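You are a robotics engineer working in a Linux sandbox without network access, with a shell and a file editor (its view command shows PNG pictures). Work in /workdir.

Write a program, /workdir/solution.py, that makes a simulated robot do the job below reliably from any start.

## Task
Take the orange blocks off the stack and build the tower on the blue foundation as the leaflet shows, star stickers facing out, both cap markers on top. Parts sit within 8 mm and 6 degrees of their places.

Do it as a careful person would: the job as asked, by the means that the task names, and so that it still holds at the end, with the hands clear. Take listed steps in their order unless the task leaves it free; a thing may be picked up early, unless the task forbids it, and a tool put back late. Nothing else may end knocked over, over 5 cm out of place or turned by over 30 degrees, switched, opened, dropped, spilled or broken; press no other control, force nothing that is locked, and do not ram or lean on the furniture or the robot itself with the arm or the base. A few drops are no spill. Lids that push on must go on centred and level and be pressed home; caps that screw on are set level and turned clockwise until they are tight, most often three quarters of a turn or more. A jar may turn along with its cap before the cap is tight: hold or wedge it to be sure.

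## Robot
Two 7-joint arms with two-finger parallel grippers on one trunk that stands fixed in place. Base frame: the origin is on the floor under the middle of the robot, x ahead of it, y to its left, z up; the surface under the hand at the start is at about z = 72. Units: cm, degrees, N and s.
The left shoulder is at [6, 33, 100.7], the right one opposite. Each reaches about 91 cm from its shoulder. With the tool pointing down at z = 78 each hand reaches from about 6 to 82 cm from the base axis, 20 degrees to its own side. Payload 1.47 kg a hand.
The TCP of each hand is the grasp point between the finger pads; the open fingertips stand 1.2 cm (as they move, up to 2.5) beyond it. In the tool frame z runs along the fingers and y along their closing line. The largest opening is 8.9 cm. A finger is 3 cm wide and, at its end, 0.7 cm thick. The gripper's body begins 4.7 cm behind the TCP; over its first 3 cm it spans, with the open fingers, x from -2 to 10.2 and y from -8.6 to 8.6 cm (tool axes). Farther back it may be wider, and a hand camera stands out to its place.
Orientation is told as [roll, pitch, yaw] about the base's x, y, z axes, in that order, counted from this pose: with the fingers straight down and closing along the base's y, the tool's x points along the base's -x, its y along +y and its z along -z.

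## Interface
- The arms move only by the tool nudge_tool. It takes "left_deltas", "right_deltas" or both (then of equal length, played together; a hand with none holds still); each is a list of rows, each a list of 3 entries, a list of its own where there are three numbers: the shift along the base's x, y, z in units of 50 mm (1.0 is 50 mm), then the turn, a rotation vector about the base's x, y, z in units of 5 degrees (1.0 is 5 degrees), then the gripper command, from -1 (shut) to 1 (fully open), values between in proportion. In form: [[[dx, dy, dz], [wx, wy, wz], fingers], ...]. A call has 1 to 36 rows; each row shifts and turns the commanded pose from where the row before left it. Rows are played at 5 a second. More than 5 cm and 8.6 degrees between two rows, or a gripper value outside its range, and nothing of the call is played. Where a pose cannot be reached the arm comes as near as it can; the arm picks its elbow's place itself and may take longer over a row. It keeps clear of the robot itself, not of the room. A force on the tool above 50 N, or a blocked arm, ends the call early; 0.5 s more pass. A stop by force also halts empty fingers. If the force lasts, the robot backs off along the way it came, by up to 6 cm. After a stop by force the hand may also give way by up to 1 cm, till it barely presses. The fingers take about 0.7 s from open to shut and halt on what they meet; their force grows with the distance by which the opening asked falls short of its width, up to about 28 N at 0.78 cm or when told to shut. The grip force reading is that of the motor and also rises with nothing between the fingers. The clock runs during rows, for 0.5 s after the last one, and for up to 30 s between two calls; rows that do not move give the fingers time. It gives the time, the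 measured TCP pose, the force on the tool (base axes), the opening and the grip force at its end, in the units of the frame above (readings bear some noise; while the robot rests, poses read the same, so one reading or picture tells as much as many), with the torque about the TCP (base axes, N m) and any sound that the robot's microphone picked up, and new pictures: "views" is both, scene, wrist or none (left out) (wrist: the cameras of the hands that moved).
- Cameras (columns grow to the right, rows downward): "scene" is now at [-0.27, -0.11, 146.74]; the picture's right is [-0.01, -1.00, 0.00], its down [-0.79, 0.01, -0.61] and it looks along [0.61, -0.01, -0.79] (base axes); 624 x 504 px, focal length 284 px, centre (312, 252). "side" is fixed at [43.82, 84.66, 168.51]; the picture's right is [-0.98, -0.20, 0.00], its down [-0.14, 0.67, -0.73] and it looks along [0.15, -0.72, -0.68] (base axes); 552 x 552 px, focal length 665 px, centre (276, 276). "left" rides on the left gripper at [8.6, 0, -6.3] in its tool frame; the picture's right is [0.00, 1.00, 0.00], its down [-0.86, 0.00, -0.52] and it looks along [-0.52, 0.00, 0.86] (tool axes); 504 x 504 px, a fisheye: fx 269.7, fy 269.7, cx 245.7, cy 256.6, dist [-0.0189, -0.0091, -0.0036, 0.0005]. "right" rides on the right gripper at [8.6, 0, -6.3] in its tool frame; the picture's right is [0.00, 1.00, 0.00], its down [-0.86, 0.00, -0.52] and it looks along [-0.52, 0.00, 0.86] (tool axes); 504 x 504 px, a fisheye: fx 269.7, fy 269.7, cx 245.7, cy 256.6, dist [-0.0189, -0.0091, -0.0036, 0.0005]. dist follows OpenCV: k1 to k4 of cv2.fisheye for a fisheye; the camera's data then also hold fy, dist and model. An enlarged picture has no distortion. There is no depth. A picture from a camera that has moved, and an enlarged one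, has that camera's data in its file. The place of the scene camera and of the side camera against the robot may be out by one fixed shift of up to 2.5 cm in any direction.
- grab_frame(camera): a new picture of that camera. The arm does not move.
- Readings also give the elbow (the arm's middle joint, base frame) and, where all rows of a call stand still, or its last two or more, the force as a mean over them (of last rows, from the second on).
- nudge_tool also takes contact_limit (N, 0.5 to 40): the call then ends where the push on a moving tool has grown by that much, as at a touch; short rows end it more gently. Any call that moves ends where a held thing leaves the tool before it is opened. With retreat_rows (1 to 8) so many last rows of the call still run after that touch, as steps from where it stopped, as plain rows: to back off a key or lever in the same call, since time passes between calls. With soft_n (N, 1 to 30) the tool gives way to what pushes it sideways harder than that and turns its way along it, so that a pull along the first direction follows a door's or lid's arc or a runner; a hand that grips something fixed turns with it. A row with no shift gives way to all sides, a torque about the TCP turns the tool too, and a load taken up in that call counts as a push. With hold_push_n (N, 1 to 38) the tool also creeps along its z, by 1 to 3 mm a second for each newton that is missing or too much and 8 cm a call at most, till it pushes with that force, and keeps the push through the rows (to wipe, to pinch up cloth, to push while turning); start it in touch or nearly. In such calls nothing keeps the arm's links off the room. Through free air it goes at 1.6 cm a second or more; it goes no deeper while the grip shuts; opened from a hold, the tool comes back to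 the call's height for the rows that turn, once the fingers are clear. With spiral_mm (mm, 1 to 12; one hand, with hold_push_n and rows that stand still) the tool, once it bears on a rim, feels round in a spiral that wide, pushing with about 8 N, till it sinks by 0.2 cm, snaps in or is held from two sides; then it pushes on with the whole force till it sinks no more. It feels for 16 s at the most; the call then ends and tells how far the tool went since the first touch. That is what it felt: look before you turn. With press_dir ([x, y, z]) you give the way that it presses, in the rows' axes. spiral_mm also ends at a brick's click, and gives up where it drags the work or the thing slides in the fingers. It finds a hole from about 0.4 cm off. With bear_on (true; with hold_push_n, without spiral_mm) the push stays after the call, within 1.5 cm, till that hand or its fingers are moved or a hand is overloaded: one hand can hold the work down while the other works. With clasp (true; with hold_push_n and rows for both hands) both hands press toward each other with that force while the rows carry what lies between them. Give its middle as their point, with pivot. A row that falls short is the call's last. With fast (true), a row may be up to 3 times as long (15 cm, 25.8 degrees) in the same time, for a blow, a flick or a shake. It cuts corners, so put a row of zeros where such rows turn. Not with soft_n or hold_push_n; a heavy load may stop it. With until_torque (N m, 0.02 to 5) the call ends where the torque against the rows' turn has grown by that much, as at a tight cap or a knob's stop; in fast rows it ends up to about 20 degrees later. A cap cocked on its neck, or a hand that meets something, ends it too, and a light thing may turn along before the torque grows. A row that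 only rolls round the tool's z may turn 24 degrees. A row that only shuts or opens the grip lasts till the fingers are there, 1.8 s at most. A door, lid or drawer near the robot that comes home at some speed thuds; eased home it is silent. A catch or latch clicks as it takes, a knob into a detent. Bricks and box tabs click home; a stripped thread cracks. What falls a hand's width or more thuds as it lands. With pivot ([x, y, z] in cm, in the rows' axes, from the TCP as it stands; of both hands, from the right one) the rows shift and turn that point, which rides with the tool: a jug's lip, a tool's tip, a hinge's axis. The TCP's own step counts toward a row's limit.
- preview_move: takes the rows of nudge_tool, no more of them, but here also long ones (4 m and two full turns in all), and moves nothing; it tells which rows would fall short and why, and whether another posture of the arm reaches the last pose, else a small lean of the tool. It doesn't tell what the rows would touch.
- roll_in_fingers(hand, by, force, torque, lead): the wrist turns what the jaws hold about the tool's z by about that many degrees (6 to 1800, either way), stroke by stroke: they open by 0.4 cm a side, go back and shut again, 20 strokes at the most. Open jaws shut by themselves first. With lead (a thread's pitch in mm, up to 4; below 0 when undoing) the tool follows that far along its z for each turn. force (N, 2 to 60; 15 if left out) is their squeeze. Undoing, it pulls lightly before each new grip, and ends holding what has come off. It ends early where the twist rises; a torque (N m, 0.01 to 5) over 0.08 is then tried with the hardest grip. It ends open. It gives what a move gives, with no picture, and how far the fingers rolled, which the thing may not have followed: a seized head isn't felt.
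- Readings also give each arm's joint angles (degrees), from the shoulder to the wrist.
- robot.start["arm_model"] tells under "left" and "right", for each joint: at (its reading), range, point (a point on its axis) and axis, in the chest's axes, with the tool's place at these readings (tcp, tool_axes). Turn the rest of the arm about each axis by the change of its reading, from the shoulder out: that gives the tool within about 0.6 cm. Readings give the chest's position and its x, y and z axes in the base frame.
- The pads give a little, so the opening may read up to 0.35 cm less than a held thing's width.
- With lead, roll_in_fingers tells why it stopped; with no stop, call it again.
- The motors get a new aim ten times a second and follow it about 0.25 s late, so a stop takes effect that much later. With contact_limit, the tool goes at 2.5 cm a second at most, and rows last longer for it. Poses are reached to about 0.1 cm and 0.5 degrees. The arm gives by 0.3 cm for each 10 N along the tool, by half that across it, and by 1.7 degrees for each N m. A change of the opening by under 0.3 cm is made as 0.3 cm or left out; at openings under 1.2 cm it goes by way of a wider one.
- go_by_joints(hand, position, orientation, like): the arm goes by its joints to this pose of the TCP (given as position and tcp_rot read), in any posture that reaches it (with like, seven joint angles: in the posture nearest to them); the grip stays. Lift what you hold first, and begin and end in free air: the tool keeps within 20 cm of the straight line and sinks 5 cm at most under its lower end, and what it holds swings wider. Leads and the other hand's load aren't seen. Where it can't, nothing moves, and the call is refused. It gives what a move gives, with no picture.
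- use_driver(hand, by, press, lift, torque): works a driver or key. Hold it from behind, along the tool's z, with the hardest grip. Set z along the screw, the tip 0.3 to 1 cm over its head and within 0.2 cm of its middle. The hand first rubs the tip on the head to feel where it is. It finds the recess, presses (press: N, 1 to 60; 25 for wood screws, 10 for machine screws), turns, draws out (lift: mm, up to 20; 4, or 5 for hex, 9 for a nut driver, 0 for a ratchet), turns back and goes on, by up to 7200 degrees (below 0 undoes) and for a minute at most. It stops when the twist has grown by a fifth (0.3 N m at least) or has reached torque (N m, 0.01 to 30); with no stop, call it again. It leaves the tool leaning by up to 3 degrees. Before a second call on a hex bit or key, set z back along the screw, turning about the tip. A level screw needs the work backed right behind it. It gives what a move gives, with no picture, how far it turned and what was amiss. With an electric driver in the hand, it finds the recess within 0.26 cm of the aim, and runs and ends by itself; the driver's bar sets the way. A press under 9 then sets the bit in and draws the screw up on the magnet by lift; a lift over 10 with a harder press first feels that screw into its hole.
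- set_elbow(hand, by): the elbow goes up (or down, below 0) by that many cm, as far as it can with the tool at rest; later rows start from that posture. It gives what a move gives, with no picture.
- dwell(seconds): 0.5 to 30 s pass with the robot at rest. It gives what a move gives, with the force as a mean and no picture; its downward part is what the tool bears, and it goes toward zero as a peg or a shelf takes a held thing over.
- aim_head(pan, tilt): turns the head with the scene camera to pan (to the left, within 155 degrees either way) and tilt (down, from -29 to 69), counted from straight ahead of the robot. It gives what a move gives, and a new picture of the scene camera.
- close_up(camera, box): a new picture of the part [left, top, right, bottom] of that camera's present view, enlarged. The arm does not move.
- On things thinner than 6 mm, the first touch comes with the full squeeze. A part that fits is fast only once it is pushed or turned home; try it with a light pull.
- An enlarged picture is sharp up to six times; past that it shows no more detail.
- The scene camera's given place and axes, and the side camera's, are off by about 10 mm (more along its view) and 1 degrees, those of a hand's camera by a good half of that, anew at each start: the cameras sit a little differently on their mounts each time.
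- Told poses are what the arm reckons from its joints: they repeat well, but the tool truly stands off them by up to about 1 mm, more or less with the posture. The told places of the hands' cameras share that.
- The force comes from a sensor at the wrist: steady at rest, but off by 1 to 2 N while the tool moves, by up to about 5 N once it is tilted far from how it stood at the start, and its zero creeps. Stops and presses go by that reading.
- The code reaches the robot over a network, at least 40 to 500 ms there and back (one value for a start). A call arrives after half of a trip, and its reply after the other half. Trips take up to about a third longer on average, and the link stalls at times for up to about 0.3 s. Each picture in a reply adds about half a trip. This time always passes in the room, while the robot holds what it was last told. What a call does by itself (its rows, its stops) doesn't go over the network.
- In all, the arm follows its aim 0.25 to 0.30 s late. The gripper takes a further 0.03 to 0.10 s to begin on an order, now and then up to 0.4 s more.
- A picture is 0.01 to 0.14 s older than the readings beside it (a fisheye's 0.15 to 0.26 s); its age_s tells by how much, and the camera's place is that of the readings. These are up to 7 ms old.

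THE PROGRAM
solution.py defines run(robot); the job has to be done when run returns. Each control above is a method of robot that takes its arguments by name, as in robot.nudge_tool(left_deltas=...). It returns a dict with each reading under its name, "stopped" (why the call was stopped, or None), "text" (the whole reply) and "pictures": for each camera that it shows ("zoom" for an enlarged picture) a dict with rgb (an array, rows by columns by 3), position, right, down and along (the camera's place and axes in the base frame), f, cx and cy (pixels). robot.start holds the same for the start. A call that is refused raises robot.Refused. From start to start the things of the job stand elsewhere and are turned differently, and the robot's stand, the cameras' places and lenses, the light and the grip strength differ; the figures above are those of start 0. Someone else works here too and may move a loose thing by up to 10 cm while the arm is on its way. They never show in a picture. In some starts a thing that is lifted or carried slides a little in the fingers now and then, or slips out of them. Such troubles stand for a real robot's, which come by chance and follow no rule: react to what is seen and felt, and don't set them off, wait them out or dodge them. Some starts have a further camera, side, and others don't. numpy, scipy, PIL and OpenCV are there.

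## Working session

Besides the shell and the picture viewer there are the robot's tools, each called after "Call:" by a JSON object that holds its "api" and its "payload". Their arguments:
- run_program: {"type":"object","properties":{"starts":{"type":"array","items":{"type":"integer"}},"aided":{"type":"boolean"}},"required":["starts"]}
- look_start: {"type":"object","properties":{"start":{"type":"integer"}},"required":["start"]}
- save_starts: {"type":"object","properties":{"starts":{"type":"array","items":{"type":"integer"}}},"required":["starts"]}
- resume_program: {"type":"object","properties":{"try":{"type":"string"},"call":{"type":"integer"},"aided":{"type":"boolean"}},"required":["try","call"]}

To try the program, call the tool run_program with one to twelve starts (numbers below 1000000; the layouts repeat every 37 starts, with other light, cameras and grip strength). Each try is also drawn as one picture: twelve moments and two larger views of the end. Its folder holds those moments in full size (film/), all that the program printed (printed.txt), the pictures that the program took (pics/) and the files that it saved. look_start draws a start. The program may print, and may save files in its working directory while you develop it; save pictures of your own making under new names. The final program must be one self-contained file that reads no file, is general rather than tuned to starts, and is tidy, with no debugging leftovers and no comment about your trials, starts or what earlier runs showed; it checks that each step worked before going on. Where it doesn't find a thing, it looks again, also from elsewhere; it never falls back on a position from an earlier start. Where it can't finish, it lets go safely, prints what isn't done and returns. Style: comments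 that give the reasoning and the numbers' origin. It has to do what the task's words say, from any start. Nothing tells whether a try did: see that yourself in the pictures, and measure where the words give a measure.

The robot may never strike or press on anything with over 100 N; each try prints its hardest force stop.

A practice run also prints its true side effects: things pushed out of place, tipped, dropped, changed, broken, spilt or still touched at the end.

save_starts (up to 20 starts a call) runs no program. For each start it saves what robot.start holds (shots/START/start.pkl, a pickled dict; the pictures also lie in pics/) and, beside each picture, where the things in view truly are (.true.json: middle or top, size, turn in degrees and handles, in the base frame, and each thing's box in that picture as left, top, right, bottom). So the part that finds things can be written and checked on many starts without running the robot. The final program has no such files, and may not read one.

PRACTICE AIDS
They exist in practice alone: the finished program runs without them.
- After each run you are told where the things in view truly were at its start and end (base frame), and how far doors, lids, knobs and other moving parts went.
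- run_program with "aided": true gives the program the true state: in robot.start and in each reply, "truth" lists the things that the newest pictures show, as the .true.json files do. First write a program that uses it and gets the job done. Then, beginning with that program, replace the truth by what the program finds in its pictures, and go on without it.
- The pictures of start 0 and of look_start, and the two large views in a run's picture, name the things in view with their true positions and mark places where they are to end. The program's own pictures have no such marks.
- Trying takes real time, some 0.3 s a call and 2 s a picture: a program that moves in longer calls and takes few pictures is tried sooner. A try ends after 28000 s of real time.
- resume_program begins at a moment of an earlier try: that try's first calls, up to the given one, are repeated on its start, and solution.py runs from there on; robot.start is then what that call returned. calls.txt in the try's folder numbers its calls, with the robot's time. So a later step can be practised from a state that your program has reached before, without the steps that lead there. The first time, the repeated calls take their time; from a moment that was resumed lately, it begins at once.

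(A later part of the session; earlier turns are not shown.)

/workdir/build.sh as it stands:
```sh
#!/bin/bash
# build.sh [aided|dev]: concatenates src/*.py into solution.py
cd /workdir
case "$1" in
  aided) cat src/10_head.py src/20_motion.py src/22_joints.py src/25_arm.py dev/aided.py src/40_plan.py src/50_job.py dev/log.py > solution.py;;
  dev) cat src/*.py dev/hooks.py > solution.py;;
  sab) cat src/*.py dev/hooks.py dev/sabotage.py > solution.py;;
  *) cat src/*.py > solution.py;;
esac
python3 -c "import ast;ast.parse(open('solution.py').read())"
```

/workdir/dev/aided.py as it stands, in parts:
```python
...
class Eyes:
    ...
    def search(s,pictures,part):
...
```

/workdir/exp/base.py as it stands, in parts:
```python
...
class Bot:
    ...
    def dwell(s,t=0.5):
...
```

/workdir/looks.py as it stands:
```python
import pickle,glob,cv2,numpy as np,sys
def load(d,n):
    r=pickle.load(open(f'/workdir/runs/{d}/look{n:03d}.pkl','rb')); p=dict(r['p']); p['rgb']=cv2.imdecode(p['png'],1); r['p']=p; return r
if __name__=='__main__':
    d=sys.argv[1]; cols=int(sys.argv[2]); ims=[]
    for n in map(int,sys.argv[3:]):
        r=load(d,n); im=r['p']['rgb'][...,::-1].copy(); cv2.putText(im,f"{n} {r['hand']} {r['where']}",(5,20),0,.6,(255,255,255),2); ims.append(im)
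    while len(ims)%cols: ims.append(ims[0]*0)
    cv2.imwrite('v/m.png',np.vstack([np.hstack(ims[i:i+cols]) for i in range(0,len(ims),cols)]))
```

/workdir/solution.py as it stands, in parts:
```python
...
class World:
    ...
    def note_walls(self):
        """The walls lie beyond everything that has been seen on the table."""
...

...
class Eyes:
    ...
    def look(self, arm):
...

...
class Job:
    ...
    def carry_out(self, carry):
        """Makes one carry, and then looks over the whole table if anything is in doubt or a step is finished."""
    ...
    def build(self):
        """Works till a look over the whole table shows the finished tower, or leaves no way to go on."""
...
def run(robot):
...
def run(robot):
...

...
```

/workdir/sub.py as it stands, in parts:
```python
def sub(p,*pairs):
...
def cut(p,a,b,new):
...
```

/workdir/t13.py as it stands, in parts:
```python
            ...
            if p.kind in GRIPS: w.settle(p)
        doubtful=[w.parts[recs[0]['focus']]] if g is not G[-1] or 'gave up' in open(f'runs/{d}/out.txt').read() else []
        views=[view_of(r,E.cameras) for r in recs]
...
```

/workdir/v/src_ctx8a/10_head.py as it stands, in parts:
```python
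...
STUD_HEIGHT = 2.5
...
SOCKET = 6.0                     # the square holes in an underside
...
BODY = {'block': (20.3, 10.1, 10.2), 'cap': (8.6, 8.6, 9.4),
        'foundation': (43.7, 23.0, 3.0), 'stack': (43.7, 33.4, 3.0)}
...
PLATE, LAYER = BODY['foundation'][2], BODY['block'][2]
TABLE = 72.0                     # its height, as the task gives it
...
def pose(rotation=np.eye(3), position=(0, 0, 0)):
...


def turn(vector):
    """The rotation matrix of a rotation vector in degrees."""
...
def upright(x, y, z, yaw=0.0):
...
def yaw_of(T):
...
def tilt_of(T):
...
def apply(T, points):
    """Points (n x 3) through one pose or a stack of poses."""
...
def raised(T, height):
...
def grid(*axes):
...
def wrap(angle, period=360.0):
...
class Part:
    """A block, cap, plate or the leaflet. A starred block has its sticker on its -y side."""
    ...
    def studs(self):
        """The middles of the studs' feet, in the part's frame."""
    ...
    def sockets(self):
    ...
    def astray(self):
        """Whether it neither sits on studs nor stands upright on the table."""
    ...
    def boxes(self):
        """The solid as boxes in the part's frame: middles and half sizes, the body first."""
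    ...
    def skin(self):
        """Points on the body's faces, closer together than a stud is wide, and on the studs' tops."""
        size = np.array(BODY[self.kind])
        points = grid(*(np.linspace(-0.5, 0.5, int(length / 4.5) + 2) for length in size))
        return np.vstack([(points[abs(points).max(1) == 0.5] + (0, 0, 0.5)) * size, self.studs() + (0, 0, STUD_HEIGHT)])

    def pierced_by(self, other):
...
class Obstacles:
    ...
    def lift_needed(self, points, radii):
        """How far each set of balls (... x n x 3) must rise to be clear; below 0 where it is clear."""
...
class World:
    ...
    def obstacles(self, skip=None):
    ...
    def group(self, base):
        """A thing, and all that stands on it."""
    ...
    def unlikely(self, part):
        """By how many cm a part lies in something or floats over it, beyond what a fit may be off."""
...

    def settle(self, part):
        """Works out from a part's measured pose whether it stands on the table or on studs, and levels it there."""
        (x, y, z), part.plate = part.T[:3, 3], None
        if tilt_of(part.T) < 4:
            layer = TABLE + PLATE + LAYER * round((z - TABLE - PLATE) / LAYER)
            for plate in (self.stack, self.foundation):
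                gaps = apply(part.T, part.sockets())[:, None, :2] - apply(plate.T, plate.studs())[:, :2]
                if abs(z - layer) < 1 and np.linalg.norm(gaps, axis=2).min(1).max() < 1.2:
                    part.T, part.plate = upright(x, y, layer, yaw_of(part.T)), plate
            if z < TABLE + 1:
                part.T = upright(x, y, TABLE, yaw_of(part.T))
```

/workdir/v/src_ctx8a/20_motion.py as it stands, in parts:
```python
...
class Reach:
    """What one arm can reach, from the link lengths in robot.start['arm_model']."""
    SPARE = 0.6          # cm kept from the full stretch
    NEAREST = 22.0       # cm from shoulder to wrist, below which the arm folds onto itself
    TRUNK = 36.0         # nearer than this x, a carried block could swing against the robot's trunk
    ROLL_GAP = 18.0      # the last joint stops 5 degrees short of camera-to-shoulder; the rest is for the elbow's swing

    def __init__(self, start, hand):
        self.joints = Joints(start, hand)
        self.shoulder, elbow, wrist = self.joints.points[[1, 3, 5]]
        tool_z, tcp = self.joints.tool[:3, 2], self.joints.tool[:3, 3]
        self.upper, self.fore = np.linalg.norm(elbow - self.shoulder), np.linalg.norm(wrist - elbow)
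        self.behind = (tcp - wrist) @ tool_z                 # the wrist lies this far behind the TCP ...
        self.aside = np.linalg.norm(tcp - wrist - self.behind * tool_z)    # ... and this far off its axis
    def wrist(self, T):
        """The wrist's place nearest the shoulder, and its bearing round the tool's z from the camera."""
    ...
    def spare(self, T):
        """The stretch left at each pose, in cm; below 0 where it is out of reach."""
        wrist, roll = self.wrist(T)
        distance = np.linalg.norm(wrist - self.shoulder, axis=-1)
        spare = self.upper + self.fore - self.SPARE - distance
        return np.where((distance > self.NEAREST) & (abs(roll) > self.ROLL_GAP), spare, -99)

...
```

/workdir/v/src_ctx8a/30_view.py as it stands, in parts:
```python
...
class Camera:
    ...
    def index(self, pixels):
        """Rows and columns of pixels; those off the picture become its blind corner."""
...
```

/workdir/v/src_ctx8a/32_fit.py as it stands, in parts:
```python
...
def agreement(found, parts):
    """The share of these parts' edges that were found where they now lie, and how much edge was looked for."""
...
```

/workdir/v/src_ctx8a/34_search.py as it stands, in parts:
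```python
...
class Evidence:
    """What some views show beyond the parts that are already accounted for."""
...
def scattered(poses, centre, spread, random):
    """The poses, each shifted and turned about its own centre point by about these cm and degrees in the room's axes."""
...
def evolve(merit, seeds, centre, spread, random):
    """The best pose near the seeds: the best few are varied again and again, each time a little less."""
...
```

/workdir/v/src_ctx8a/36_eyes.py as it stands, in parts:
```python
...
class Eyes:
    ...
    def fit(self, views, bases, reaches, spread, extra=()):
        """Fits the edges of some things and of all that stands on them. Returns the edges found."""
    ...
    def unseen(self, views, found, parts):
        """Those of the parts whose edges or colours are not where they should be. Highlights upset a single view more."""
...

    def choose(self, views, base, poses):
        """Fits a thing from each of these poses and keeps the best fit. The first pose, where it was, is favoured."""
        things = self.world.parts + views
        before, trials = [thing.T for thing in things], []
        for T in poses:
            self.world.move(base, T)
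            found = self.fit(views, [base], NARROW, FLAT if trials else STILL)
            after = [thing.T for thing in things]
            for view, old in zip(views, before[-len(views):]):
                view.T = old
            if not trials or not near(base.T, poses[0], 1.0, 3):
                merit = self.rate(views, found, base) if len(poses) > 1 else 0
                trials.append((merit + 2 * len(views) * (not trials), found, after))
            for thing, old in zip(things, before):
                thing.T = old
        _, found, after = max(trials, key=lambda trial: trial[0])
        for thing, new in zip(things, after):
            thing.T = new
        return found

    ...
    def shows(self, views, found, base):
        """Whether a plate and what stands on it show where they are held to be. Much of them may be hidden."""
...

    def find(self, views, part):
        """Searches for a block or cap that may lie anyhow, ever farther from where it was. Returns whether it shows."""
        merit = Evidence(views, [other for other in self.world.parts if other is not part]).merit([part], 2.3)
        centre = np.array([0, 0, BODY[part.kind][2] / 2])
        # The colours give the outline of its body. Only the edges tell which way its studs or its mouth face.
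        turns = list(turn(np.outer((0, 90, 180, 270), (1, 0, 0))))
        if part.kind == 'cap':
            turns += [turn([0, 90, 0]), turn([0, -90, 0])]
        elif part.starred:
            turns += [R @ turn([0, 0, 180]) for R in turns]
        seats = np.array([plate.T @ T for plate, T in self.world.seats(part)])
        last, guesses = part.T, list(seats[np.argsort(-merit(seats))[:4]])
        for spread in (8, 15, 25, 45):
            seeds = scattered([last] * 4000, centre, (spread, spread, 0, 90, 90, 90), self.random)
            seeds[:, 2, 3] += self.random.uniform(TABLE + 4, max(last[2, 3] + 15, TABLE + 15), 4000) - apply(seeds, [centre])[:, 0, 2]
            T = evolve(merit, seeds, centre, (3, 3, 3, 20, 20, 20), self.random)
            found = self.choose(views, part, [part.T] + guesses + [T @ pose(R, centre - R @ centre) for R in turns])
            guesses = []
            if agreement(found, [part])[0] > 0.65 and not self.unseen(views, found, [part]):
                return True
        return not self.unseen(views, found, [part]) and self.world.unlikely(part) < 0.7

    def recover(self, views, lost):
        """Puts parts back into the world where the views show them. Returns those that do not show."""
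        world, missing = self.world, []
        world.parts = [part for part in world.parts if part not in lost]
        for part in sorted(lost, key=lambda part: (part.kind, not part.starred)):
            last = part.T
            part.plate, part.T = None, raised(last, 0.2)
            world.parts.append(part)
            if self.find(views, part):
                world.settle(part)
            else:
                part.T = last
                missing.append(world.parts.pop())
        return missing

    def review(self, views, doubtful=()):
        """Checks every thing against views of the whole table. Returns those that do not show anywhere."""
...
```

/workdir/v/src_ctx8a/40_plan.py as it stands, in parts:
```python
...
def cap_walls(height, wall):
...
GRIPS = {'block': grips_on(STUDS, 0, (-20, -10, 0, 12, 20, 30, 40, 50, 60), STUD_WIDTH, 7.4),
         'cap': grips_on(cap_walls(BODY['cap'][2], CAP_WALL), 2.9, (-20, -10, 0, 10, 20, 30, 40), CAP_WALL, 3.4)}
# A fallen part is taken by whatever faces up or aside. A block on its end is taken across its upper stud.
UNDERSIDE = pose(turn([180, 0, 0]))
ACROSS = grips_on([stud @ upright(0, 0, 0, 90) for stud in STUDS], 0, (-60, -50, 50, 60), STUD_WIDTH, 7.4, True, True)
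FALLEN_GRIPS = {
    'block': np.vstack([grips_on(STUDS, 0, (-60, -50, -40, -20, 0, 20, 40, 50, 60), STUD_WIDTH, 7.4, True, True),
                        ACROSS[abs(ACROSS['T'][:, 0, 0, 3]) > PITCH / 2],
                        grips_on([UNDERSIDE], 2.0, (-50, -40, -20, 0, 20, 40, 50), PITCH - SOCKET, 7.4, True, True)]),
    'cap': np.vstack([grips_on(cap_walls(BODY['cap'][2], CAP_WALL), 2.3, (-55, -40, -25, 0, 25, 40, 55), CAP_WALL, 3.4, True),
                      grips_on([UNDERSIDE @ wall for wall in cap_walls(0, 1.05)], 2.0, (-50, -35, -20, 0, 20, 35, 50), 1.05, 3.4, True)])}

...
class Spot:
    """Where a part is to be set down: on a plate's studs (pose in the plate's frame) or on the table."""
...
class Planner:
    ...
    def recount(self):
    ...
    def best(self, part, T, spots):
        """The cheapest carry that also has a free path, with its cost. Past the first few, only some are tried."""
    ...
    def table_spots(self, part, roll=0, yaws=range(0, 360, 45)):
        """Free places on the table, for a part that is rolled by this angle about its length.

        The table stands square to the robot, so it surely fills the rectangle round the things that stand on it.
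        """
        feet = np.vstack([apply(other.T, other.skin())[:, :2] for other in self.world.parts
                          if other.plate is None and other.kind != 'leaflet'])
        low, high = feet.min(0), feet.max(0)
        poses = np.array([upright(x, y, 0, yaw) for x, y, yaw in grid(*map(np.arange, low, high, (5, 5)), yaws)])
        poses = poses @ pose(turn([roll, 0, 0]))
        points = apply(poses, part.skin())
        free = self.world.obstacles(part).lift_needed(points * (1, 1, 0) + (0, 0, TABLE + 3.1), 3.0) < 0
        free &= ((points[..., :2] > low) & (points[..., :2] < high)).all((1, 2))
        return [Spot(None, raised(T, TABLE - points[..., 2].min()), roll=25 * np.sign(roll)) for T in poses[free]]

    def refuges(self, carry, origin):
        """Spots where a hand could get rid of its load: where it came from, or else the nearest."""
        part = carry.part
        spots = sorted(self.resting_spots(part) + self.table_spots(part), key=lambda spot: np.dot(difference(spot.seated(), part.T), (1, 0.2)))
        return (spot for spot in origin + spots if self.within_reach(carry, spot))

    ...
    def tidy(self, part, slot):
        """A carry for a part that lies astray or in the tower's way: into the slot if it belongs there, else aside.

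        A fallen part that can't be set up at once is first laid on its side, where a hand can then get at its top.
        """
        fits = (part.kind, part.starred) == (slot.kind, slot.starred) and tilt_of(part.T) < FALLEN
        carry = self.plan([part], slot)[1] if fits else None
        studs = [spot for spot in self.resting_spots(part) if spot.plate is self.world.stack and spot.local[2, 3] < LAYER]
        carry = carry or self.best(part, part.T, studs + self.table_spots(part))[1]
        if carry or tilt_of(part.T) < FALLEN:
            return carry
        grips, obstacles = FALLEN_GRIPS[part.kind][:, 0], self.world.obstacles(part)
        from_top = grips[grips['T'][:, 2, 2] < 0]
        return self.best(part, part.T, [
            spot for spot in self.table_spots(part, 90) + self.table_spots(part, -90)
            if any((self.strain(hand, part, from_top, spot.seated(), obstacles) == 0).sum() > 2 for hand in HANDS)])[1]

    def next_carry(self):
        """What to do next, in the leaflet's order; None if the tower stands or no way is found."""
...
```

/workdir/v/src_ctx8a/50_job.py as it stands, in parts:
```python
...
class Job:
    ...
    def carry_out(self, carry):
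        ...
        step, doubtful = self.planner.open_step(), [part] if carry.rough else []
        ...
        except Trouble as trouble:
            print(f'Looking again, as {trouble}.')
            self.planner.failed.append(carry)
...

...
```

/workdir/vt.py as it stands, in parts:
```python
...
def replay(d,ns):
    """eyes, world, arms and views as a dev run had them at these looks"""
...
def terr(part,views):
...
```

```bash
cd /workdir && export OMP_NUM_THREADS=1 && (python3 t40.py 018_start104:59:10 018_start98:47:10 018_start103:35:10 018_start107:47:10 > v/o1.txt & python3 t40.py 018_start106:107:10 018_start109:153:10 018_start102:147:10 018_start109:163:2 > v/o2.txt; wait); cat v/o1.txt v/o2.txt | cut -c1-170
```

```text
018_start104:59:10 block [43.44  8.39 79.17]
  tilt 137 true 137.0 rate 2615 own 0.85/728 rest 0.77/5021 col 408 unl 0.0 {0: [514.0, 587.0], 1: [13.0, 23.0], 4: [94.0, 118.0]}
  tilt 133 true 137.0 rate 2515 own 0.73/710 rest 0.77/5017 col 404 unl 0.0 {0: [514.0, 600.0], 4: [6.0, 100.0], 1: [0.0, 10.0]}
  tilt 43 true 137.0 rate 2547 own 0.82/623 rest 0.78/4985 col 409 unl 0.0 {0: [494.0, 575.0], 1: [16.0, 48.0]}
  tilt 47 true 137.0 rate 2528 own 0.79/620 rest 0.77/4997 col 410 unl 0.0 {0: [479.0, 562.0], 1: [11.0, 56.0], 4: [2.0, 2.0]}
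018_start98:47:10 block [42.96 -7.14 77.11]
  tilt 90 true 90.0 rate 2137 own 0.77/642 rest 0.74/4931 col 211 unl 0.0 {0: [415.0, 527.0], 1: [69.0, 98.0], 4: [13.0, 16.0]}
  tilt 179 true 90.0 rate 1828 own 0.58/790 rest 0.74/4997 col 191 unl 1.9 {0: [446.0, 659.0], 4: [8.0, 131.0]}
  tilt 90 true 90.0 rate 1939 own 0.56/648 rest 0.74/4996 col 143 unl 0.0 {0: [358.0, 544.0], 1: [3.0, 89.0], 4: [2.0, 14.0]}
  tilt 1 true 90.0 rate 2074 own 0.66/689 rest 0.74/4997 col 205 unl 0.0 {0: [441.0, 650.0], 1: [11.0, 39.0]}
018_start103:35:10 block [66.18 10.39 79.55]
  tilt 59 true 58.0 rate 2464 own 0.81/501 rest 0.82/4549 col 332 unl 0.0 {0: [333.0, 420.0], 1: [73.0, 82.0]}
  tilt 148 true 58.0 rate 2297 own 0.60/612 rest 0.82/4564 col 312 unl 0.6 {0: [342.0, 488.0], 4: [20.0, 114.0], 1: [4.0, 10.0]}
  tilt 121 true 58.0 rate 2414 own 0.68/642 rest 0.82/4561 col 310 unl 0.0 {0: [395.0, 547.0], 4: [40.0, 95.0]}
  tilt 32 true 58.0 rate 2396 own 0.68/552 rest 0.82/4560 col 319 unl 0.0 {0: [364.0, 515.0], 1: [9.0, 37.0]}
018_start107:47:10 block [65.99 15.34 92.86]
  tilt 179 true 0.0 rate 1840 own 0.77/527 rest 0.72/4733 col 121 unl 0.0 {0: [337.0, 399.0], 4: [67.0, 125.0], 1: [2.0, 3.0]}
  tilt 90 true 0.0 rate 1735 own 0.62/432 rest 0.72/4722 col 119 unl 0.0 {0: [260.0, 314.0], 1: [3.0, 27.0], 4: [6.0, 91.0]}
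  tilt 0 true 0.0 rate 1789 own 0.90/342 rest 0.72/4734 col 149 unl 0.6 {0: [274.0, 295.0], 1: [35.0, 47.0]}
  tilt 90 true 0.0 rate 1761 own 0.70/425 rest 0.72/4708 col 113 unl 0.0 {0: [290.0, 347.0], 1: [5.0, 45.0], 4: [2.0, 33.0]}
018_start106:107:10 block [50.14  0.89 77.32]
  tilt 88 true 88.0 rate 2103 own 0.90/446 rest 0.80/3940 col 310 unl 0.0 {0: [328.0, 360.0], 1: [26.0, 32.0], 4: [43.0, 50.0], 2: [4.0, 4.0]}
  tilt 178 true 88.0 rate 1652 own 0.52/342 rest 0.79/3984 col 226 unl 1.7 {0: [179.0, 241.0], 4: [0.0, 102.0]}
  tilt 92 true 88.0 rate 1424 own 0.50/299 rest 0.79/3949 col -161 unl 0.0 {0: [124.0, 181.0], 1: [19.0, 80.0], 2: [5.0, 25.0], 4: [2.0, 13.0]}
  tilt 3 true 88.0 rate 1946 own 0.67/492 rest 0.79/3978 col 257 unl 0.0 {0: [321.0, 398.0], 1: [8.0, 34.0], 2: [0.0, 60.0]}
018_start109:153:10 cap [ 22.74 -39.96  76.9 ]
  tilt 179 true 180.0 rate 1393 own 0.71/373 rest 0.76/3310 col 76 unl 0.0 {0: [226.0, 328.0], 4: [38.0, 45.0]}
  tilt 88 true 180.0 rate 1336 own 0.56/374 rest 0.76/3310 col 75 unl 0.0 {0: [190.0, 326.0], 4: [13.0, 25.0], 3: [5.0, 23.0]}
  tilt 1 true 180.0 rate 1364 own 0.62/380 rest 0.76/3310 col 76 unl 0.0 {0: [228.0, 328.0], 3: [10.0, 52.0]}
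  tilt 93 true 180.0 rate 1343 own 0.58/372 rest 0.76/3310 col 74 unl 0.0 {0: [196.0, 326.0], 3: [16.0, 32.0], 4: [4.0, 14.0]}
018_start102:147:10 cap [ 33.75 -41.78  76.49]
  tilt 90 true 90.0 rate 1769 own 0.86/315 rest 0.83/3579 col 90 unl 0.0 {0: [258.0, 296.0], 3: [6.0, 6.0], 4: [7.0, 13.0]}
  tilt 174 true 90.0 rate 1687 own 0.61/358 rest 0.83/3579 col 87 unl 0.1 {0: [217.0, 311.0], 4: [2.0, 47.0]}
  tilt 90 true 90.0 rate 1769 own 0.86/318 rest 0.83/3579 col 90 unl 0.0 {0: [259.0, 296.0], 4: [4.0, 4.0], 3: [10.0, 19.0]}
  tilt 5 true 90.0 rate 1701 own 0.64/366 rest 0.83/3579 col 87 unl 0.1 {0: [219.0, 311.0], 3: [14.0, 55.0]}
018_start109:163:2 cap [ 22.6  -39.94  76.95]
  tilt 178 true 180.0 rate 339 own 0.98/110 rest 0.83/533 col 45 unl 0.0 {0: [94.0, 96.0], 4: [14.0, 14.0]}
  tilt 92 true 180.0 rate 307 own 0.71/103 rest 0.83/533 col 45 unl 0.0 {0: [73.0, 96.0], 4: [0.0, 7.0]}
  tilt 2 true 180.0 rate 330 own 0.89/112 rest 0.83/533 col 45 unl 0.0 {0: [93.0, 96.0], 3: [7.0, 16.0]}
  tilt 88 true 180.0 rate 309 own 0.73/104 rest 0.83/533 col 45 unl 0.0 {0: [72.0, 96.0], 3: [4.0, 8.0]}
```

```bash
cd /workdir && export OMP_NUM_THREADS=1 && cat sub.py && cat t37.py t34.py && python3 - <<'EOF'
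from sub import *
sub('src/10_head.py',
 ("""        \"\"\"Points on the body's faces, closer together than a stud is wide, and on the studs' tops.\"\"\"""",
  """        \"\"\"Points on the body's faces, closer together than a stud is wide, and near the corners of the studs' tops.\"\"\""""),
 ("""        return np.vstack([(points[abs(points).max(1) == 0.5] + (0, 0, 0.5)) * size, self.studs() + (0, 0, STUD_HEIGHT)])""",
  """        return np.vstack([(points[abs(points).max(1) == 0.5] + (0, 0, 0.5)) * size,
                          *(self.studs() + corner for corner in grid([-2, 2], [-2, 2], [STUD_HEIGHT]))])"""))
sub('src/36_eyes.py',
 ('''    def choose(self, views, base, poses):
        """Fits a thing from each of these poses and keeps the best fit. The first pose, where it was, is favoured."""
        things = self.world.parts + views''',
  '''    def choose(self, views, base, poses, rate=None):
        """Fits a thing from each of these poses and keeps the best fit. The first pose, where it was, is favoured."""
        things, rate = self.world.parts + views, rate or self.rate'''),
 ("merit = self.rate(views, found, base) if len(poses) > 1 else 0","merit = rate(views, found, base) if len(poses) > 1 else 0"))
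cut('src/36_eyes.py','    def find(self, views, part):','    def recover(self','''    def turn_right(self, views, part):
        """Of the ways in which a part could fill the same place, keeps that whose studs and holes show best."""
        def rate(views, found, part):
            return len(views) * (200 * agreement(found, [part])[0] - 10 * self.world.unlikely(part))

        turns = list(turn(np.outer((0, 90, 180, 270), (1, 0, 0))))
        if part.kind == 'cap':
            turns += [turn([0, 90, 0]), turn([0, -90, 0])]
        elif part.starred:
            turns += [R @ turn([0, 0, 180]) for R in turns]
        centre = part.boxes()[0][0]
        return self.choose(views, part, [part.T @ pose(R, centre - R @ centre) for R in turns], rate)

    def find(self, views, part):
        """Searches for a block or cap that may lie anyhow, ever farther from where it was. Returns whether it shows."""
        world, centre = self.world, part.boxes()[0][0]
        merit = Evidence(views, [other for other in world.parts if other is not part]).merit([part], 2.3)
        seats = np.array([plate.T @ T for plate, T in world.seats(part)])
        last, guesses = part.T, list(seats[np.argsort(-merit(seats))[:4]])
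        for spread in (8, 15, 25, 45):
            seeds = scattered([last] * 4000, centre, (spread, spread, 0, 90, 90, 90), self.random)
            seeds[:, 2, 3] += self.random.uniform(TABLE + 4, max(last[2, 3] + 15, TABLE + 15), 4000) - apply(seeds, [centre])[:, 0, 2]
            guesses.append(evolve(merit, seeds, centre, (3, 3, 3, 20, 20, 20), self.random))
            found, guesses = self.choose(views, part, [part.T] + guesses), []
            if not world.seat_of(part):
                found = self.turn_right(views, part)
            if agreement(found, [part])[0] > 0.65 and not self.unseen(views, found, [part]):
                return True
        return not self.unseen(views, found, [part]) and world.unlikely(part) < 0.7

''')
s=open('src/10_head.py').read(); i=s.index('    def settle(self, part):')
s=s[:i]+'''    def seat_of(self, part):
        """The plate over whose studs a part sits by its measured pose, if any."""
        for plate in (self.stack, self.foundation):
            gaps = apply(part.T, part.sockets())[:, None, :2] - apply(plate.T, plate.studs())[:, :2]
            if tilt_of(part.T) < 4 and abs(wrap(part.T[2, 3] - TABLE - PLATE, LAYER)) < 1 and \\
                    np.linalg.norm(gaps, axis=2).min(1).max() < 1.2:
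                return plate
        return None

    def settle(self, part):
        """Levels a part that sits on studs or stands on the table."""
        (x, y, z), part.plate = part.T[:3, 3], self.seat_of(part)
        if part.plate:
            part.T = upright(x, y, z - wrap(z - TABLE - PLATE, LAYER), yaw_of(part.T))
        elif tilt_of(part.T) < 4 and z < TABLE + 1:
            part.T = upright(x, y, TABLE, yaw_of(part.T))
'''
open('src/10_head.py','w').write(s)
EOF
```

```text
def sub(p,*pairs):
    s=open(p).read()
    for a,b in pairs:
        assert s.count(a)==1,(p,a,s.count(a))
        s=s.replace(a,b)
    open(p,'w').write(s)
def cut(p,a,b,new):
    s=open(p).read(); i=s.index(a); j=s.index(b,i) if b else len(s)
    open(p,'w').write(s[:i]+new+s[j:])
"""replays all surveys of dev runs: t37.py RUN..."""
from vt import *
for d in sys.argv[1:]:
    N=len(glob.glob(f'runs/{d}/look*.pkl')); n=11; out=[]
    while n<N:
        if not load(d,n)['where'].startswith('look_round'): n+=1; continue
        m=n
        while m<=N and m<n+10 and load(d,m)['where'].startswith('look_round'): m+=1
        E,w,views=replay(d,range(n,m)); t0=time.time()
        lost=[p for p in w.parts if p.kind in GRIPS and p.astray()]
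        missing=E.review(views,lost); s=f'{n}({len(lost)} lost {time.time()-t0:.0f}s)'+''.join(' MISSING '+p.kind for p in missing)
        for p in w.parts:
            if p.kind in GRIPS:
                e=terr(p,views)
                if np.linalg.norm(e[:3])>.55 or abs(e[4]-e[5])>4 or (p.astray()): s+=f' {p.kind}:{np.linalg.norm(e[:3]):.1f}/{e[4]:.0f}/{e[5]:.0f}'
        out.append(s); n=m
    print(d,'; '.join(out),flush=True)
"""replays all close confirms of dev runs: t34.py RUN..."""
from vt import *
last={}
_c=Eyes.choose
def ch(s,*a):
    last['f']=_c(s,*a); return last['f']
Eyes.choose=ch
for d in sys.argv[1:]:
    N=len(glob.glob(f'runs/{d}/look*.pkl')); n=1; out=[]; errs=[]
    while n<N:
        r=load(d,n)
        if not r['where'].startswith('look_close'): n+=1; continue
        E,w,views=replay(d,(n,n+1)); views[1].slack=.48; arm=E.arms[views[0].hand]; what=r['where'].split('/')[1]
        jobs=[]
        if what=='seat':
            base=min([w.stack,w.foundation],key=lambda p:np.linalg.norm(p.T[:2,3]-arm.load.T[:2,3]))
            ok=E.confirm(views,base); jobs.append((base.kind,ok,base))
            ok=E.check_grip(views,arm); jobs.append(('held',ok,arm.load))
        else:
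            p=min([p for p in w.parts if p.kind in GRIPS],key=lambda p:np.linalg.norm(apply(p.T,p.studs() if p.kind=='block' else [(0,0,9.4)])-(arm.T[:3,3]+8*arm.T[:3,2]),axis=1).min())
            ok=E.confirm(views,p); jobs.append((what,ok,p))
        for k,ok,p in jobs:
            try: e=terr(p,views)
            except ValueError: continue
            big=np.linalg.norm(e[:3]); errs.append(big)
            if not ok or big>.55: out.append(f'{n}:{k}:{p.kind}:{"ok" if ok else "FAIL"}:{big:.1f}')
        n+=2
    print(d,len(errs),'rms %.2f'%np.sqrt(np.mean(np.square(errs))),' '.join(out),flush=True)
```

```bash
cd /workdir && export OMP_NUM_THREADS=1 && sed -i 's/def ch(s,\*a):/def ch(s,*a):/' t34.py && cat > t41.py <<'EOF'
"""replays the first survey after each drop: t41.py RUN..."""
from vt import *
import re
for d in sys.argv[1:]:
    L=open(f'runs/{d}/out.txt').read().split('\n'); out=[]
    for i,l in enumerate(L):
        if l.startswith('Looking again') and ('sabotage' in l or 'slipped' in l):
            m=int(re.search(r'\[(\d+)\]',next(x for x in L[i:] if 'review' in x)).group(1))
            E,w,views=replay(d,range(m-9,m+1)); t0=time.time()
            lost=[p for p in w.parts if p.kind in GRIPS and p.astray()]
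            missing=E.review(views,lost); s=f'{m}({len(lost)} lost {time.time()-t0:.0f}s)'+''.join(' MISSING '+p.kind for p in missing)
            for p in w.parts:
                if p.kind in GRIPS:
                    e=terr(p,views)
                    if np.linalg.norm(e[:3])>.55 or abs(e[4]-e[5])>4 or p in lost: s+=f' {p.kind}:{np.linalg.norm(e[:3]):.1f}/{e[4]:.0f}/{e[5]:.0f}'+('' if p.astray() else 's')
            out.append(s)
    print(d,'; '.join(out),flush=True)
EOF
(python3 t41.py 018_start{98,99,100,101,102,103} 016_start{74,75,76,77,78,79} > v/o1.txt 2>&1 & python3 t41.py 018_start{104,105,106,107,108,109} 016_start{80,81,82,83,84,85} > v/o2.txt 2>&1; wait); cat v/o1.txt v/o2.txt | cut -c1-220
```

```text
018_start98 22(1 lost 18s) block:0.1/89/90
018_start99 84(1 lost 18s) block:0.2/90/90; 158(1 lost 16s) cap:0.2/0/0s
018_start100 22(1 lost 18s) block:0.1/89/88; 64(1 lost 19s) block:0.2/0/0s; 158(1 lost 19s) cap:0.3/0/0s
018_start101 100(1 lost 20s) block:0.4/82/81; 146(1 lost 17s) cap:0.4/93/90
018_start102 84(1 lost 19s) block:0.1/0/0; 146(1 lost 19s) cap:0.3/90/90
018_start103 34(1 lost 21s) block:0.1/59/58
016_start74 
016_start75 
016_start76 
016_start77 71(1 lost 19s) block:0.1/0/0s
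016_start78 
016_start79 66(1 lost 17s) block:0.2/0/0s
018_start104 28(1 lost 18s) block:0.2/0/0s; 40(1 lost 17s) block:0.1/137/137
018_start105 34(1 lost 18s) block:0.1/90/90; 146(1 lost 18s) cap:0.1/0/0s
018_start106 100(1 lost 20s) block:0.3/89/88
018_start107 34(1 lost 20s) block:0.2/0/0
018_start108 34(1 lost 19s) block:0.2/1/1; 344(1 lost 16s) cap:0.4/90/90
018_start109 22(1 lost 18s) block:0.2/90/90; 152(1 lost 18s) cap:0.2/178/180
016_start80 
016_start81 
016_start82 
016_start83 
016_start84 54(1 lost 19s) block:0.3/0/0s; 276(2 lost 27s) block:0.4/1/0 block:0.2/0/0s; 330(1 lost 18s) block:0.1/0/0s; 348(1 lost 19s) block:0.1/0/0s
016_start85 
```

```bash
cd /workdir && export OMP_NUM_THREADS=1 && cat > t42.py <<'EOF'
from vt import *
for d in sorted(glob.glob('runs/01[678]_start*')):
    d=d[5:]; r=load(d,11); T=[T for k,T,s in r['parts'] if k=='leaflet'][0]
    t=[t for n in range(1,11) for t in load(d,n)['truth'] if t['name']=='leaflet']
    pl=np.vstack([apply(T2,Part(k,T2).skin())[:,:2] for k,T2,s in r['parts'] if k in('stack','foundation')])
    caps=np.array([T2[:2,3] for k,T2,s in r['parts'] if k=='cap'])
    print(d,T[:2,3],'%.0f'%yaw_of(T),t and (np.array(t[0]['centre'][:2])-T[:2,3]),'plates',pl.min(0).round(),pl.max(0).round(),'caps',caps.round().ravel())
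EOF
python3 t42.py
```

```text
016_start74 [ 91.26 -58.2 ] 13 [] plates [ 43. -25.] [93. 44.] caps [ 59. -34.  60. -50.]
016_start75 [ 83.13 -54.41] -5 [] plates [ 35. -26.] [96. 57.] caps [ 61. -52.  52. -39.]
016_start76 [ 75.   -64.01] -10 [] plates [ 30. -37.] [80. 43.] caps [ 47. -65.  41. -54.]Traceback (most recent call last):
  File "/workdir/t42.py", line 3, in <module>
    d=d[5:]; r=load(d,11); T=[T for k,T,s in r['parts'] if k=='leaflet'][0]
                             ~~~~~~~~~~~~~~~~~~~~~~~~~~~~~~~~~~~~~~~~~~~^^^
IndexError: list index out of range
```

```bash
cd /workdir && export OMP_NUM_THREADS=1 && cat > t42.py <<'EOF'
from vt import *
import json
for d in sorted(glob.glob('runs/01[678]_start*')):
    d=d[5:]; r=load(d,25); T=[T for k,T,s in r['parts'] if k=='leaflet'][0]
    i=int(d.split('start')[1])%37; t=None
    for f in glob.glob(f'shots/{i}/pics/*.true.json'):
        j=json.load(open(f)); j=j if isinstance(j,list) else j.get('things',j)
        for x in j:
            if 'leaflet' in str(x): t=x
    pl=np.vstack([apply(T2,Part(k,T2).skin())[:,:2] for k,T2,s in r['parts'] if k in('stack','foundation')])
    caps=np.array([T2[:2,3] for k,T2,s in r['parts'] if k=='cap'])
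    print(d,T[:2,3].round(),'%.0f'%yaw_of(T),t and t.get('centre'),'plates',pl.min(0).round(),pl.max(0).round(),'caps',caps.round().ravel())
EOF
python3 t42.py
```

```text
016_start74 [ 91. -58.] 13 None plates [ 43. -25.] [93. 44.] caps [ 59. -34.  60. -50.]
016_start75 [ 83. -54.] -5 None plates [ 35. -26.] [96. 57.] caps [ 61. -52.  52. -39.]
016_start76 [ 75. -64.] -10 None plates [ 30. -38.] [80. 43.] caps [ 47. -65.  41. -54.]
016_start77 [ 79. -51.] 0 None plates [ 36. -26.] [85. 53.] caps [ 51. -53.  34. -41.]
016_start78 [ 93. -53.] -0 None plates [ 32. -40.] [90. 45.] caps [ 75. -49.  44. -49.]
016_start79 [ 94. -53.] -1 None plates [ 38. -26.] [97. 54.] caps [ 70. -49.  55. -40.]
016_start80 [ 82. -53.] 1 None plates [ 41. -24.] [90. 51.] caps [ 53. -51.  34. -40.]
016_start81 [ 74. -53.] -1 None plates [ 23. -33.] [75. 59.] caps [ 71.  -8.  46. -46.]
016_start82 [ 81. -63.] 2 None plates [ 32. -38.] [88. 31.] caps [ 51. -52.  33. -48.]
016_start83 [ 84. -47.] 4 None plates [ 29. -33.] [76. 58.] caps [ 42. -47.  64. -17.]
016_start84 [ 85. -62.] -7 None plates [ 31. -65.] [76. 41.] caps [ 65. -65.  52. -69.]
016_start85 [ 82. -53.] -0 None plates [ 32. -30.] [83. 55.] caps [ 41. -44.  61. -51.]
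017_start86 [ 88. -44.] -0 None plates [ 40. -19.] [91. 50.] caps [ 47. -30.  61. -37.]
017_start87 [ 77. -70.] 3 None plates [ 32. -55.] [85. 39.] caps [ 49. -66.  37. -67.]
017_start88 [ 87. -59.] -1 None plates [ 35. -31.] [94. 51.] caps [ 41. -46.  66. -49.]
017_start89 [ 88. -53.] 1 None plates [ 36. -29.] [92. 58.] caps [ 40. -42.  64. -38.]
017_start90 [ 81. -64.] -1 None plates [ 27. -38.] [87. 41.] caps [ 30. -33.  57. -59.]
017_start91 [ 86. -54.] 2 None plates [ 31. -24.] [89. 59.] caps [ 64. -43.  47. -45.]
017_start92 [ 79. -60.] -4 None plates [ 37. -33.] [84. 51.] caps [ 37. -50.  57. -45.]
017_start93 [ 80. -68.] -7 None plates [ 28. -35.] [81. 40.] caps [ 46. -48.  59. -61.]
017_start94 [ 92. -53.] -0 None plates [ 37. -37.] [83. 54.] caps [ 40. -23.  42. -45.]
017_start95 [ 83. -48.] 0 None plates [ 31. -25.] [85. 64.] caps [ 62. -32.  46. -32.]
017_start96 [ 81. -58.] 0 None plates [ 28. -37.] [78. 55.] caps [ 41. -52.  59. -57.]
017_start97 [ 87. -58.] 0 None plates [ 33. -25.] [85. 50.] caps [ 68. -33.  50. -37.]
018_start100 [ 80. -53.] -4 None plates [ 31. -19.] [83. 56.] caps [ 57. -29.  53. -49.]
018_start101 [ 82. -38.] -0 None plates [ 35. -12.] [86. 63.] caps [ 58. -20.  46. -47.]
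018_start102 [ 79. -54.] -4 None plates [ 31. -29.] [85. 51.] caps [ 44. -40.  56. -56.]
018_start103 [ 78. -41.] 0 None plates [ 30. -18.] [84. 52.] caps [ 57. -32.  43. -37.]
018_start104 [ 83. -53.] 0 None plates [ 32. -29.] [82. 52.] caps [ 59. -41.  44. -46.]
018_start105 [ 75. -43.] -9 None plates [ 30. -19.] [87. 59.] caps [ 32. -15.  43. -41.]
018_start106 [ 84. -59.] 1 None plates [ 31. -34.] [84. 49.] caps [ 64. -47.  45. -45.]
018_start107 [ 77. -68.] 0 None plates [ 32. -29.] [89. 41.] caps [ 37. -36.  59. -39.]
018_start108 [ 81. -54.] -2 [80.6, -54.0, 85.3] plates [ 25. -30.] [79. 44.] caps [ 64. -37.  59. -50.]
018_start109 [ 82. -46.] 1 None plates [ 28. -23.] [84. 53.] caps [ 56. -30.  39. -36.]
018_start98 [ 90. -63.] 1 None plates [ 34. -45.] [79. 44.] caps [ 71. -54.  51. -60.]
018_start99 [ 89. -61.] -1 None plates [ 40. -20.] [96. 46.] caps [ 59. -30.  63. -63.]
```

```bash
cd /workdir && export OMP_NUM_THREADS=1 && python3 - <<'EOF'
from sub import *
cut('src/40_plan.py','        The table stands square to the robot','    def refuges','''        The table stands square to the robot, so it surely fills the rectangle round the plates and the middles of
        the other things on it. A part's middle is kept 3 cm inside that, and its sides 2 cm from other things.
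        """
        feet = np.vstack([apply(other.T, other.skin()) if other in (self.world.stack, self.world.foundation) else other.T[:3, 3]
                          for other in self.world.parts if other.plate is None and not other.astray()])
        rolled = pose(turn([roll, 0, 0])) @ upright(*-part.boxes()[0][0])
        places = grid(*map(np.arange, feet.min(0)[:2] + 3, feet.max(0)[:2] - 3, (4, 4)), yaws)
        poses = np.array([upright(x, y, 0, yaw) for x, y, yaw in places]) @ rolled
        points = apply(poses, part.skin())
        free = self.world.obstacles(part).lift_needed(points * (1, 1, 0) + (0, 0, TABLE + 2.1), 2.0) < 0
        return [Spot(None, raised(T, TABLE - points[..., 2].min()), roll=25 * np.sign(roll)) for T in poses[free]]

''')
sub('src/40_plan.py',
 ("if spot.plate is self.world.stack and spot.local[2, 3] < LAYER]","if spot.plate is self.world.stack]"),
 ("cap_walls(0, 1.05)], 2.0, (-50, -35, -20, 0, 20, 35, 50), 1.05, 3.4, True)","cap_walls(0, SOCKET_WALL)], 2.0, (-50, -35, -20, 0, 20, 35, 50), SOCKET_WALL, 4.0, True)"),
 ("UNDERSIDE = pose(turn([180, 0, 0]))\n","UNDERSIDE = pose(turn([180, 0, 0]))\nSOCKET_WALL = (BODY['cap'][0] - SOCKET) / 2\n"))
sub('src/20_motion.py',
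 ("    ROLL_GAP = 18.0 ","    ACROSS = 25.0        # a wrist that goes farther past the robot's middle meets the other arm where it is parked\n    ROLL_GAP = 18.0 "),
 ("        return np.where((distance > self.NEAREST) & (abs(roll) > self.ROLL_GAP), spare, -99)",
  "        across = -wrist[..., 1] * np.sign(self.shoulder[1])\n        return np.where((distance > self.NEAREST) & (abs(roll) > self.ROLL_GAP) & (across < self.ACROSS), spare, -99)"))
EOF
python3 t39.py 018_start98:23 018_start103:35 018_start104:41 018_start106:101 018_start102:147 018_start109:153 018_start109:23 018_start108:345 2>&1 | cut -c1-200
```

```text
018_start98:23 block [42.96 -7.14 77.11] top faces [ 0.94 -0.34  0.01] x [0.34 0.94 0.01] table spots 90 64
   left [22  6  6  6  5  5  5] [(-50, np.float64(4.3)), (-40, np.float64(4.3)), (-20, np.float64(4.3)), (40, np.float64(4.3)), (50, np.float64(4.3))]
   right [22 20 16 16 12 12 12] [(-60, np.float64(5.3)), (-60, np.float64(5.3)), (-50, np.float64(5.3)), (-50, np.float64(5.3)), (-40, np.float64(5.3)), (60, np.float64(5.3)), (60, np.float64(5.3)), (
  -> ('right', np.float64(-40.0), np.float64(5.3), array([37.18, -3.84, 72.  ]), np.float64(0.0)) 1s
018_start103:35 block [66.18 10.39 79.55] top faces [ 0.19 -0.83  0.52] x [ 0.98  0.19 -0.06] table spots 0 0
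   left [26 12 10 10  4  4  4] [(-60, np.float64(5.3)), (-50, np.float64(5.3)), (50, np.float64(5.3)), (60, np.float64(5.3))]
   right [26 12 12 12  9  9  9] [(-60, np.float64(5.3)), (-50, np.float64(5.3)), (-40, np.float64(5.3)), (-20, np.float64(5.3)), (0, np.float64(5.3)), (20, np.float64(5.3)), (40, np.float64(5.3)), (50
  -> ('left', np.float64(50.0), np.float64(5.3), array([61.42, 21.38, 85.2 ]), np.float64(8.537736462515939e-07)) 0s
018_start104:41 block [43.44  8.39 79.17] top faces [ 0.04  0.68 -0.73] x [-1.    0.04 -0.01] table spots 34 16
   left [10 10 10 10  9  9  9] [(-50, np.float64(4.3)), (-40, np.float64(4.3)), (-20, np.float64(4.3)), (0, np.float64(4.3)), (0, np.float64(4.3)), (20, np.float64(4.3)), (20, np.float64(4.3)), (40, n
   right [10 10 10 10  9  9  9] [(-50, np.float64(4.3)), (-40, np.float64(4.3)), (-20, np.float64(4.3)), (0, np.float64(4.3)), (0, np.float64(4.3)), (20, np.float64(4.3)), (20, np.float64(4.3)), (40, 
  -> None 1s
018_start106:101 block [50.14  0.89 77.32] top faces [ 0.38 -0.93  0.02] x [0.93 0.38 0.  ] table spots 10 5
   left [22  8  6  6  2  2  2] [(-50, np.float64(4.3)), (-40, np.float64(4.3))]
   right [22 20 20 20  2  2  2] [(-50, np.float64(4.3)), (-40, np.float64(4.3))]
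  -> None 1s
018_start102:147 cap [ 33.75 -41.78  76.49] top faces [-0.99  0.12  0.  ] x [-0.12 -0.99 -0.02] table spots 356 346
   left [24  0  0  0  0  0  0] []
   right [24  6  6  6  2  2  2] [(50, np.float64(1.3)), (50, np.float64(1.3))]
  -> ('right', np.float64(50.0), np.float64(1.2999999999999998), array([ 39.16, -33.1 ,  76.3 ]), np.float64(89.99999999999999)) 5s
018_start109:153 cap [ 22.74 -39.96  76.9 ] top faces [ 0.02  0.02 -1.  ] x [-0.79 -0.61 -0.03] table spots 476 460
   left [56 16 16 16 16 16 16] [(-50, np.float64(1.3)), (-50, np.float64(1.3)), (-50, np.float64(1.3)), (-35, np.float64(1.3)), (-35, np.float64(1.3)), (-35, np.float64(1.3)), (-20, np.float64(1.3)), 
   right [56 12 12 12 12 12 12] [(-50, np.float64(1.3)), (-50, np.float64(1.3)), (-50, np.float64(1.3)), (-50, np.float64(1.3)), (-35, np.float64(1.3)), (-35, np.float64(1.3)), (-35, np.float64(1.3)),
  -> ('left', np.float64(20.0), np.float64(1.2999999999999998), array([ 30.97, -30.28,  76.3 ]), np.float64(89.99999999999999)) 11s
018_start109:23 block [31.05 16.79 79.88] top faces [-0.79 -0.61  0.  ] x [ 0.59 -0.75  0.29] table spots 26 13
   left [22 14 14 14  7  7  7] [(-50, np.float64(5.3)), (-40, np.float64(5.3)), (-20, np.float64(5.3)), (-20, np.float64(5.3)), (20, np.float64(5.3)), (40, np.float64(5.3)), (50, np.float64(5.3))]
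   right [22 16 14 14 13 13 13] [(-60, np.float64(5.3)), (-60, np.float64(5.3)), (-50, np.float64(5.3)), (-50, np.float64(5.3)), (-40, np.float64(5.3)), (-40, np.float64(5.3)), (-20, np.float64(5.3)),
  -> ('left', np.float64(20.0), np.float64(5.3), array([45.32, 31.01, 85.2 ]), np.float64(8.537736462515939e-07)) 0s
018_start108:345 cap [ 46.32 -52.42  76.7 ] top faces [-0.73 -0.68  0.  ] x [0. 0. 1.] table spots 372 358
   left [24  0  0  0  0  0  0] []
   right [24 24 24 24 12 12 10] [(-55, np.float64(0.8)), (-55, np.float64(0.8)), (-40, np.float64(0.8)), (40, np.float64(0.8)), (55, np.float64(0.8)), (55, np.float64(0.8)), (-50, np.float64(1.3)), (5
  -> ('right', np.float64(40.0), np.float64(0.8), array([ 55.8 , -50.88,  72.  ]), np.float64(0.0)) 2s
```

```bash
cd /workdir && export OMP_NUM_THREADS=1 && ls runs/018_start104 | grep -v look; grep -n -E "^t=|SABO|review|refused" runs/018_start104/out.txt | head -12 | cut -c1-140; sed -n 100,112p runs/018_start104/calls.txt | cut -c1-120; grep -E "^t=|SABO|review|refused" runs/018_start106/out.txt | sed -n 12,18p | cut -c1-140; ls runs/015_start68; tail -5 runs/015_start68/out.txt
```

```text
calls.txt
film
film.png
log.jsonl
out.txt
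pics
printed.txt
solution.py
1:   [10] review, missing [] 10.7s
3:t=45 call 22 next: left block [69.6 35.1 85.2] lean 40 w 5.3 tip 0 -> step 2, block 4 2.6s
9:t=112 call 39 next: left block [49.1 34.8 85.2] lean 12 w 5.3 tip 0 -> step 2, block 3 0.5s
12:   [28] review, missing [] 21.0s
14:t=173 call 70 next: left block [48.9 45.  85.2] lean 12 w 5.3 tip 0 -> step 2, block 3 0.5s
16:SABOTAGE block at [53.7 17.  96.4] share 0.48
18:   [40] review, missing [] 23.7s
21:t=268 call 104 next: left block [69.4 45.5 85.2] lean 12 w 5.3 tip 0 -> step 2, block 3 0.8s
27:t=336 call 122 next: left block [48.9 34.7 85.2] lean 0 w 5.3 tip 0 -> step 2, block 2 0.6s
33:t=374 call 139 next: left block [49.  34.6 75. ] lean 0 w 5.3 tip 0 -> step 2, block 1 0.8s
39:   [68] review, missing [] 11.4s
42:t=461 call 180 next: left block [69.7 35.  75. ] lean 30 w 5.3 tip 0 -> step 3, block 2 1.5s
100 263.0 s grab_frame
101 265.1 s go_by_joints
102 265.5 s grab_frame
103 268.1 s go_by_joints
104 268.5 s grab_frame
105 296.1 s go_by_joints
106 300.8 s go_by_joints
107 302.1 s nudge_tool
108 302.5 s grab_frame
109 303.1 s grab_frame
110 309.1 s nudge_tool
111 310.8 s nudge_tool
112 312.7 s nudge_tool
   [88] review, missing [] 8.8s
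t=482 call 232 next: right block* [48.5 15.9 75. ] lean 0 w 5.3 tip 0 -> step 5, back starred block 0.8s
SABOTAGE block at [50.7  5.9 88.2] share 0.31
   [100] review, missing [] 24.5s
t=550 call 266 next: left block* [68.6 20.3 75. ] lean 40 w 5.3 tip 0 -> step 5, back starred block 0.8s
   [116] review, missing [] 11.3s
calls.txt
film
film.png
log.jsonl
look001.pkl
look002.pkl
look003.pkl
look004.pkl
look005.pkl
look006.pkl
look007.pkl
look008.pkl
look009.pkl
look010.pkl
look011.pkl
look012.pkl
look013.pkl
look014.pkl
look015.pkl
look016.pkl
look017.pkl
look018.pkl
look019.pkl
look020.pkl
look021.pkl
look022.pkl
look023.pkl
look024.pkl
look025.pkl
look026.pkl
look027.pkl
look028.pkl
look029.pkl
look030.pkl
look031.pkl
look032.pkl
look033.pkl
look034.pkl
look035.pkl
look036.pkl
look037.pkl
look038.pkl
look039.pkl
look040.pkl
look041.pkl
look042.pkl
look043.pkl
look044.pkl
look045.pkl
look046.pkl
look047.pkl
look048.pkl
look049.pkl
look050.pkl
look051.pkl
look052.pkl
look053.pkl
out.txt
pics
printed.txt
solution.py
   lifted 5.33 [-0.5 -0.2 -2.1]
   TROUBLE the right arm was stopped: stopped in row 7 (right hand): the held thing left the tool; the commanded pose is now the measured one 0.0 [ 42.49  20.44 100.86]
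   lost block [46.9  26.2  74.95] [{'name': 'starred practice block', 'centre': [44.0, 9.4, 78.5], 'size': [10.1, 20.3, 12.7], 'yaw': 97.0, 'tilt': 176, 'foot_top_z': [71.8, 85.2]}]
gave up: lost
done 463.3 real 740
```

```bash
cd /workdir && export OMP_NUM_THREADS=1 && python3 - <<'EOF'
from sub import *
sub('src/40_plan.py',("PITCH - SOCKET, 7.4, True, True)","PITCH - SOCKET, 7.4, True)"))
EOF
python3 t39.py 018_start104:41 018_start106:101 2>&1 | grep -e '->' | cut -c1-200
cat > mkres.py <<'EOF'
"""mkres.py RUN LOOK: appends a resume hook (world as at that look) to a dev build"""
import sys,pickle,base64,subprocess
from looks import load
d,n=sys.argv[1],int(sys.argv[2]); r=load(d,n); st=pickle.load(open(f"shots/{int(d.split('start')[1])%37}/start.pkl",'rb'))
data=dict(parts=[(k,T.tolist(),s) for k,T,s in r['parts']],plates=r['plates'],handled=r['handled'],mounts={h:m.tolist() for h,m in r['mounts'].items()},
          start={k:st[k] for k in('arm_model','chest axes','chest position')})
subprocess.run(['./build.sh','dev'])
open('solution.py','a').write(f'''
_R={data!r}
_init=Job.__init__
def _init2(s,robot):
    robot.start={{**_R['start'],**robot.dwell(seconds=0.5)}}; _init(s,robot); w=s.world
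    w.parts=[Part(k,np.array(T),st) for k,T,st in _R['parts']]
    for q,p,h in zip(w.parts,_R['plates'],_R['handled']):
        q.plate=None if p is None else w.parts[p]; q.handled=h
        if q.kind in('stack','foundation'): setattr(w,q.kind,q); w.surveyed[q]=q.T
    for h,a in s.arms.items(): s.eyes.look(a); s.eyes.cameras[h].mount=np.array(_R['mounts'][h])
    s.eyes.calibrated=True; w.note_walls(); s.planner.recount()
Job.__init__=_init2
def _build(s):
    for k in range({int(sys.argv[3]) if len(sys.argv)>3 else 5}):
        c=s.planner.next_carry()
        if c is None: break
        s.carry_out(c)
        if not any(p.kind in GRIPS and p.astray() for p in s.world.parts): break
Job.build=_build
''')
print('call',r['call']-1)
EOF
python3 mkres.py 018_start104 41
```

```text
  -> None 1s
  -> ('right', np.float64(-40.0), np.float64(4.300000000000001), array([ 38.06, -52.36,  77.05]), np.float64(89.99999999999999)) 1s
call 107
```

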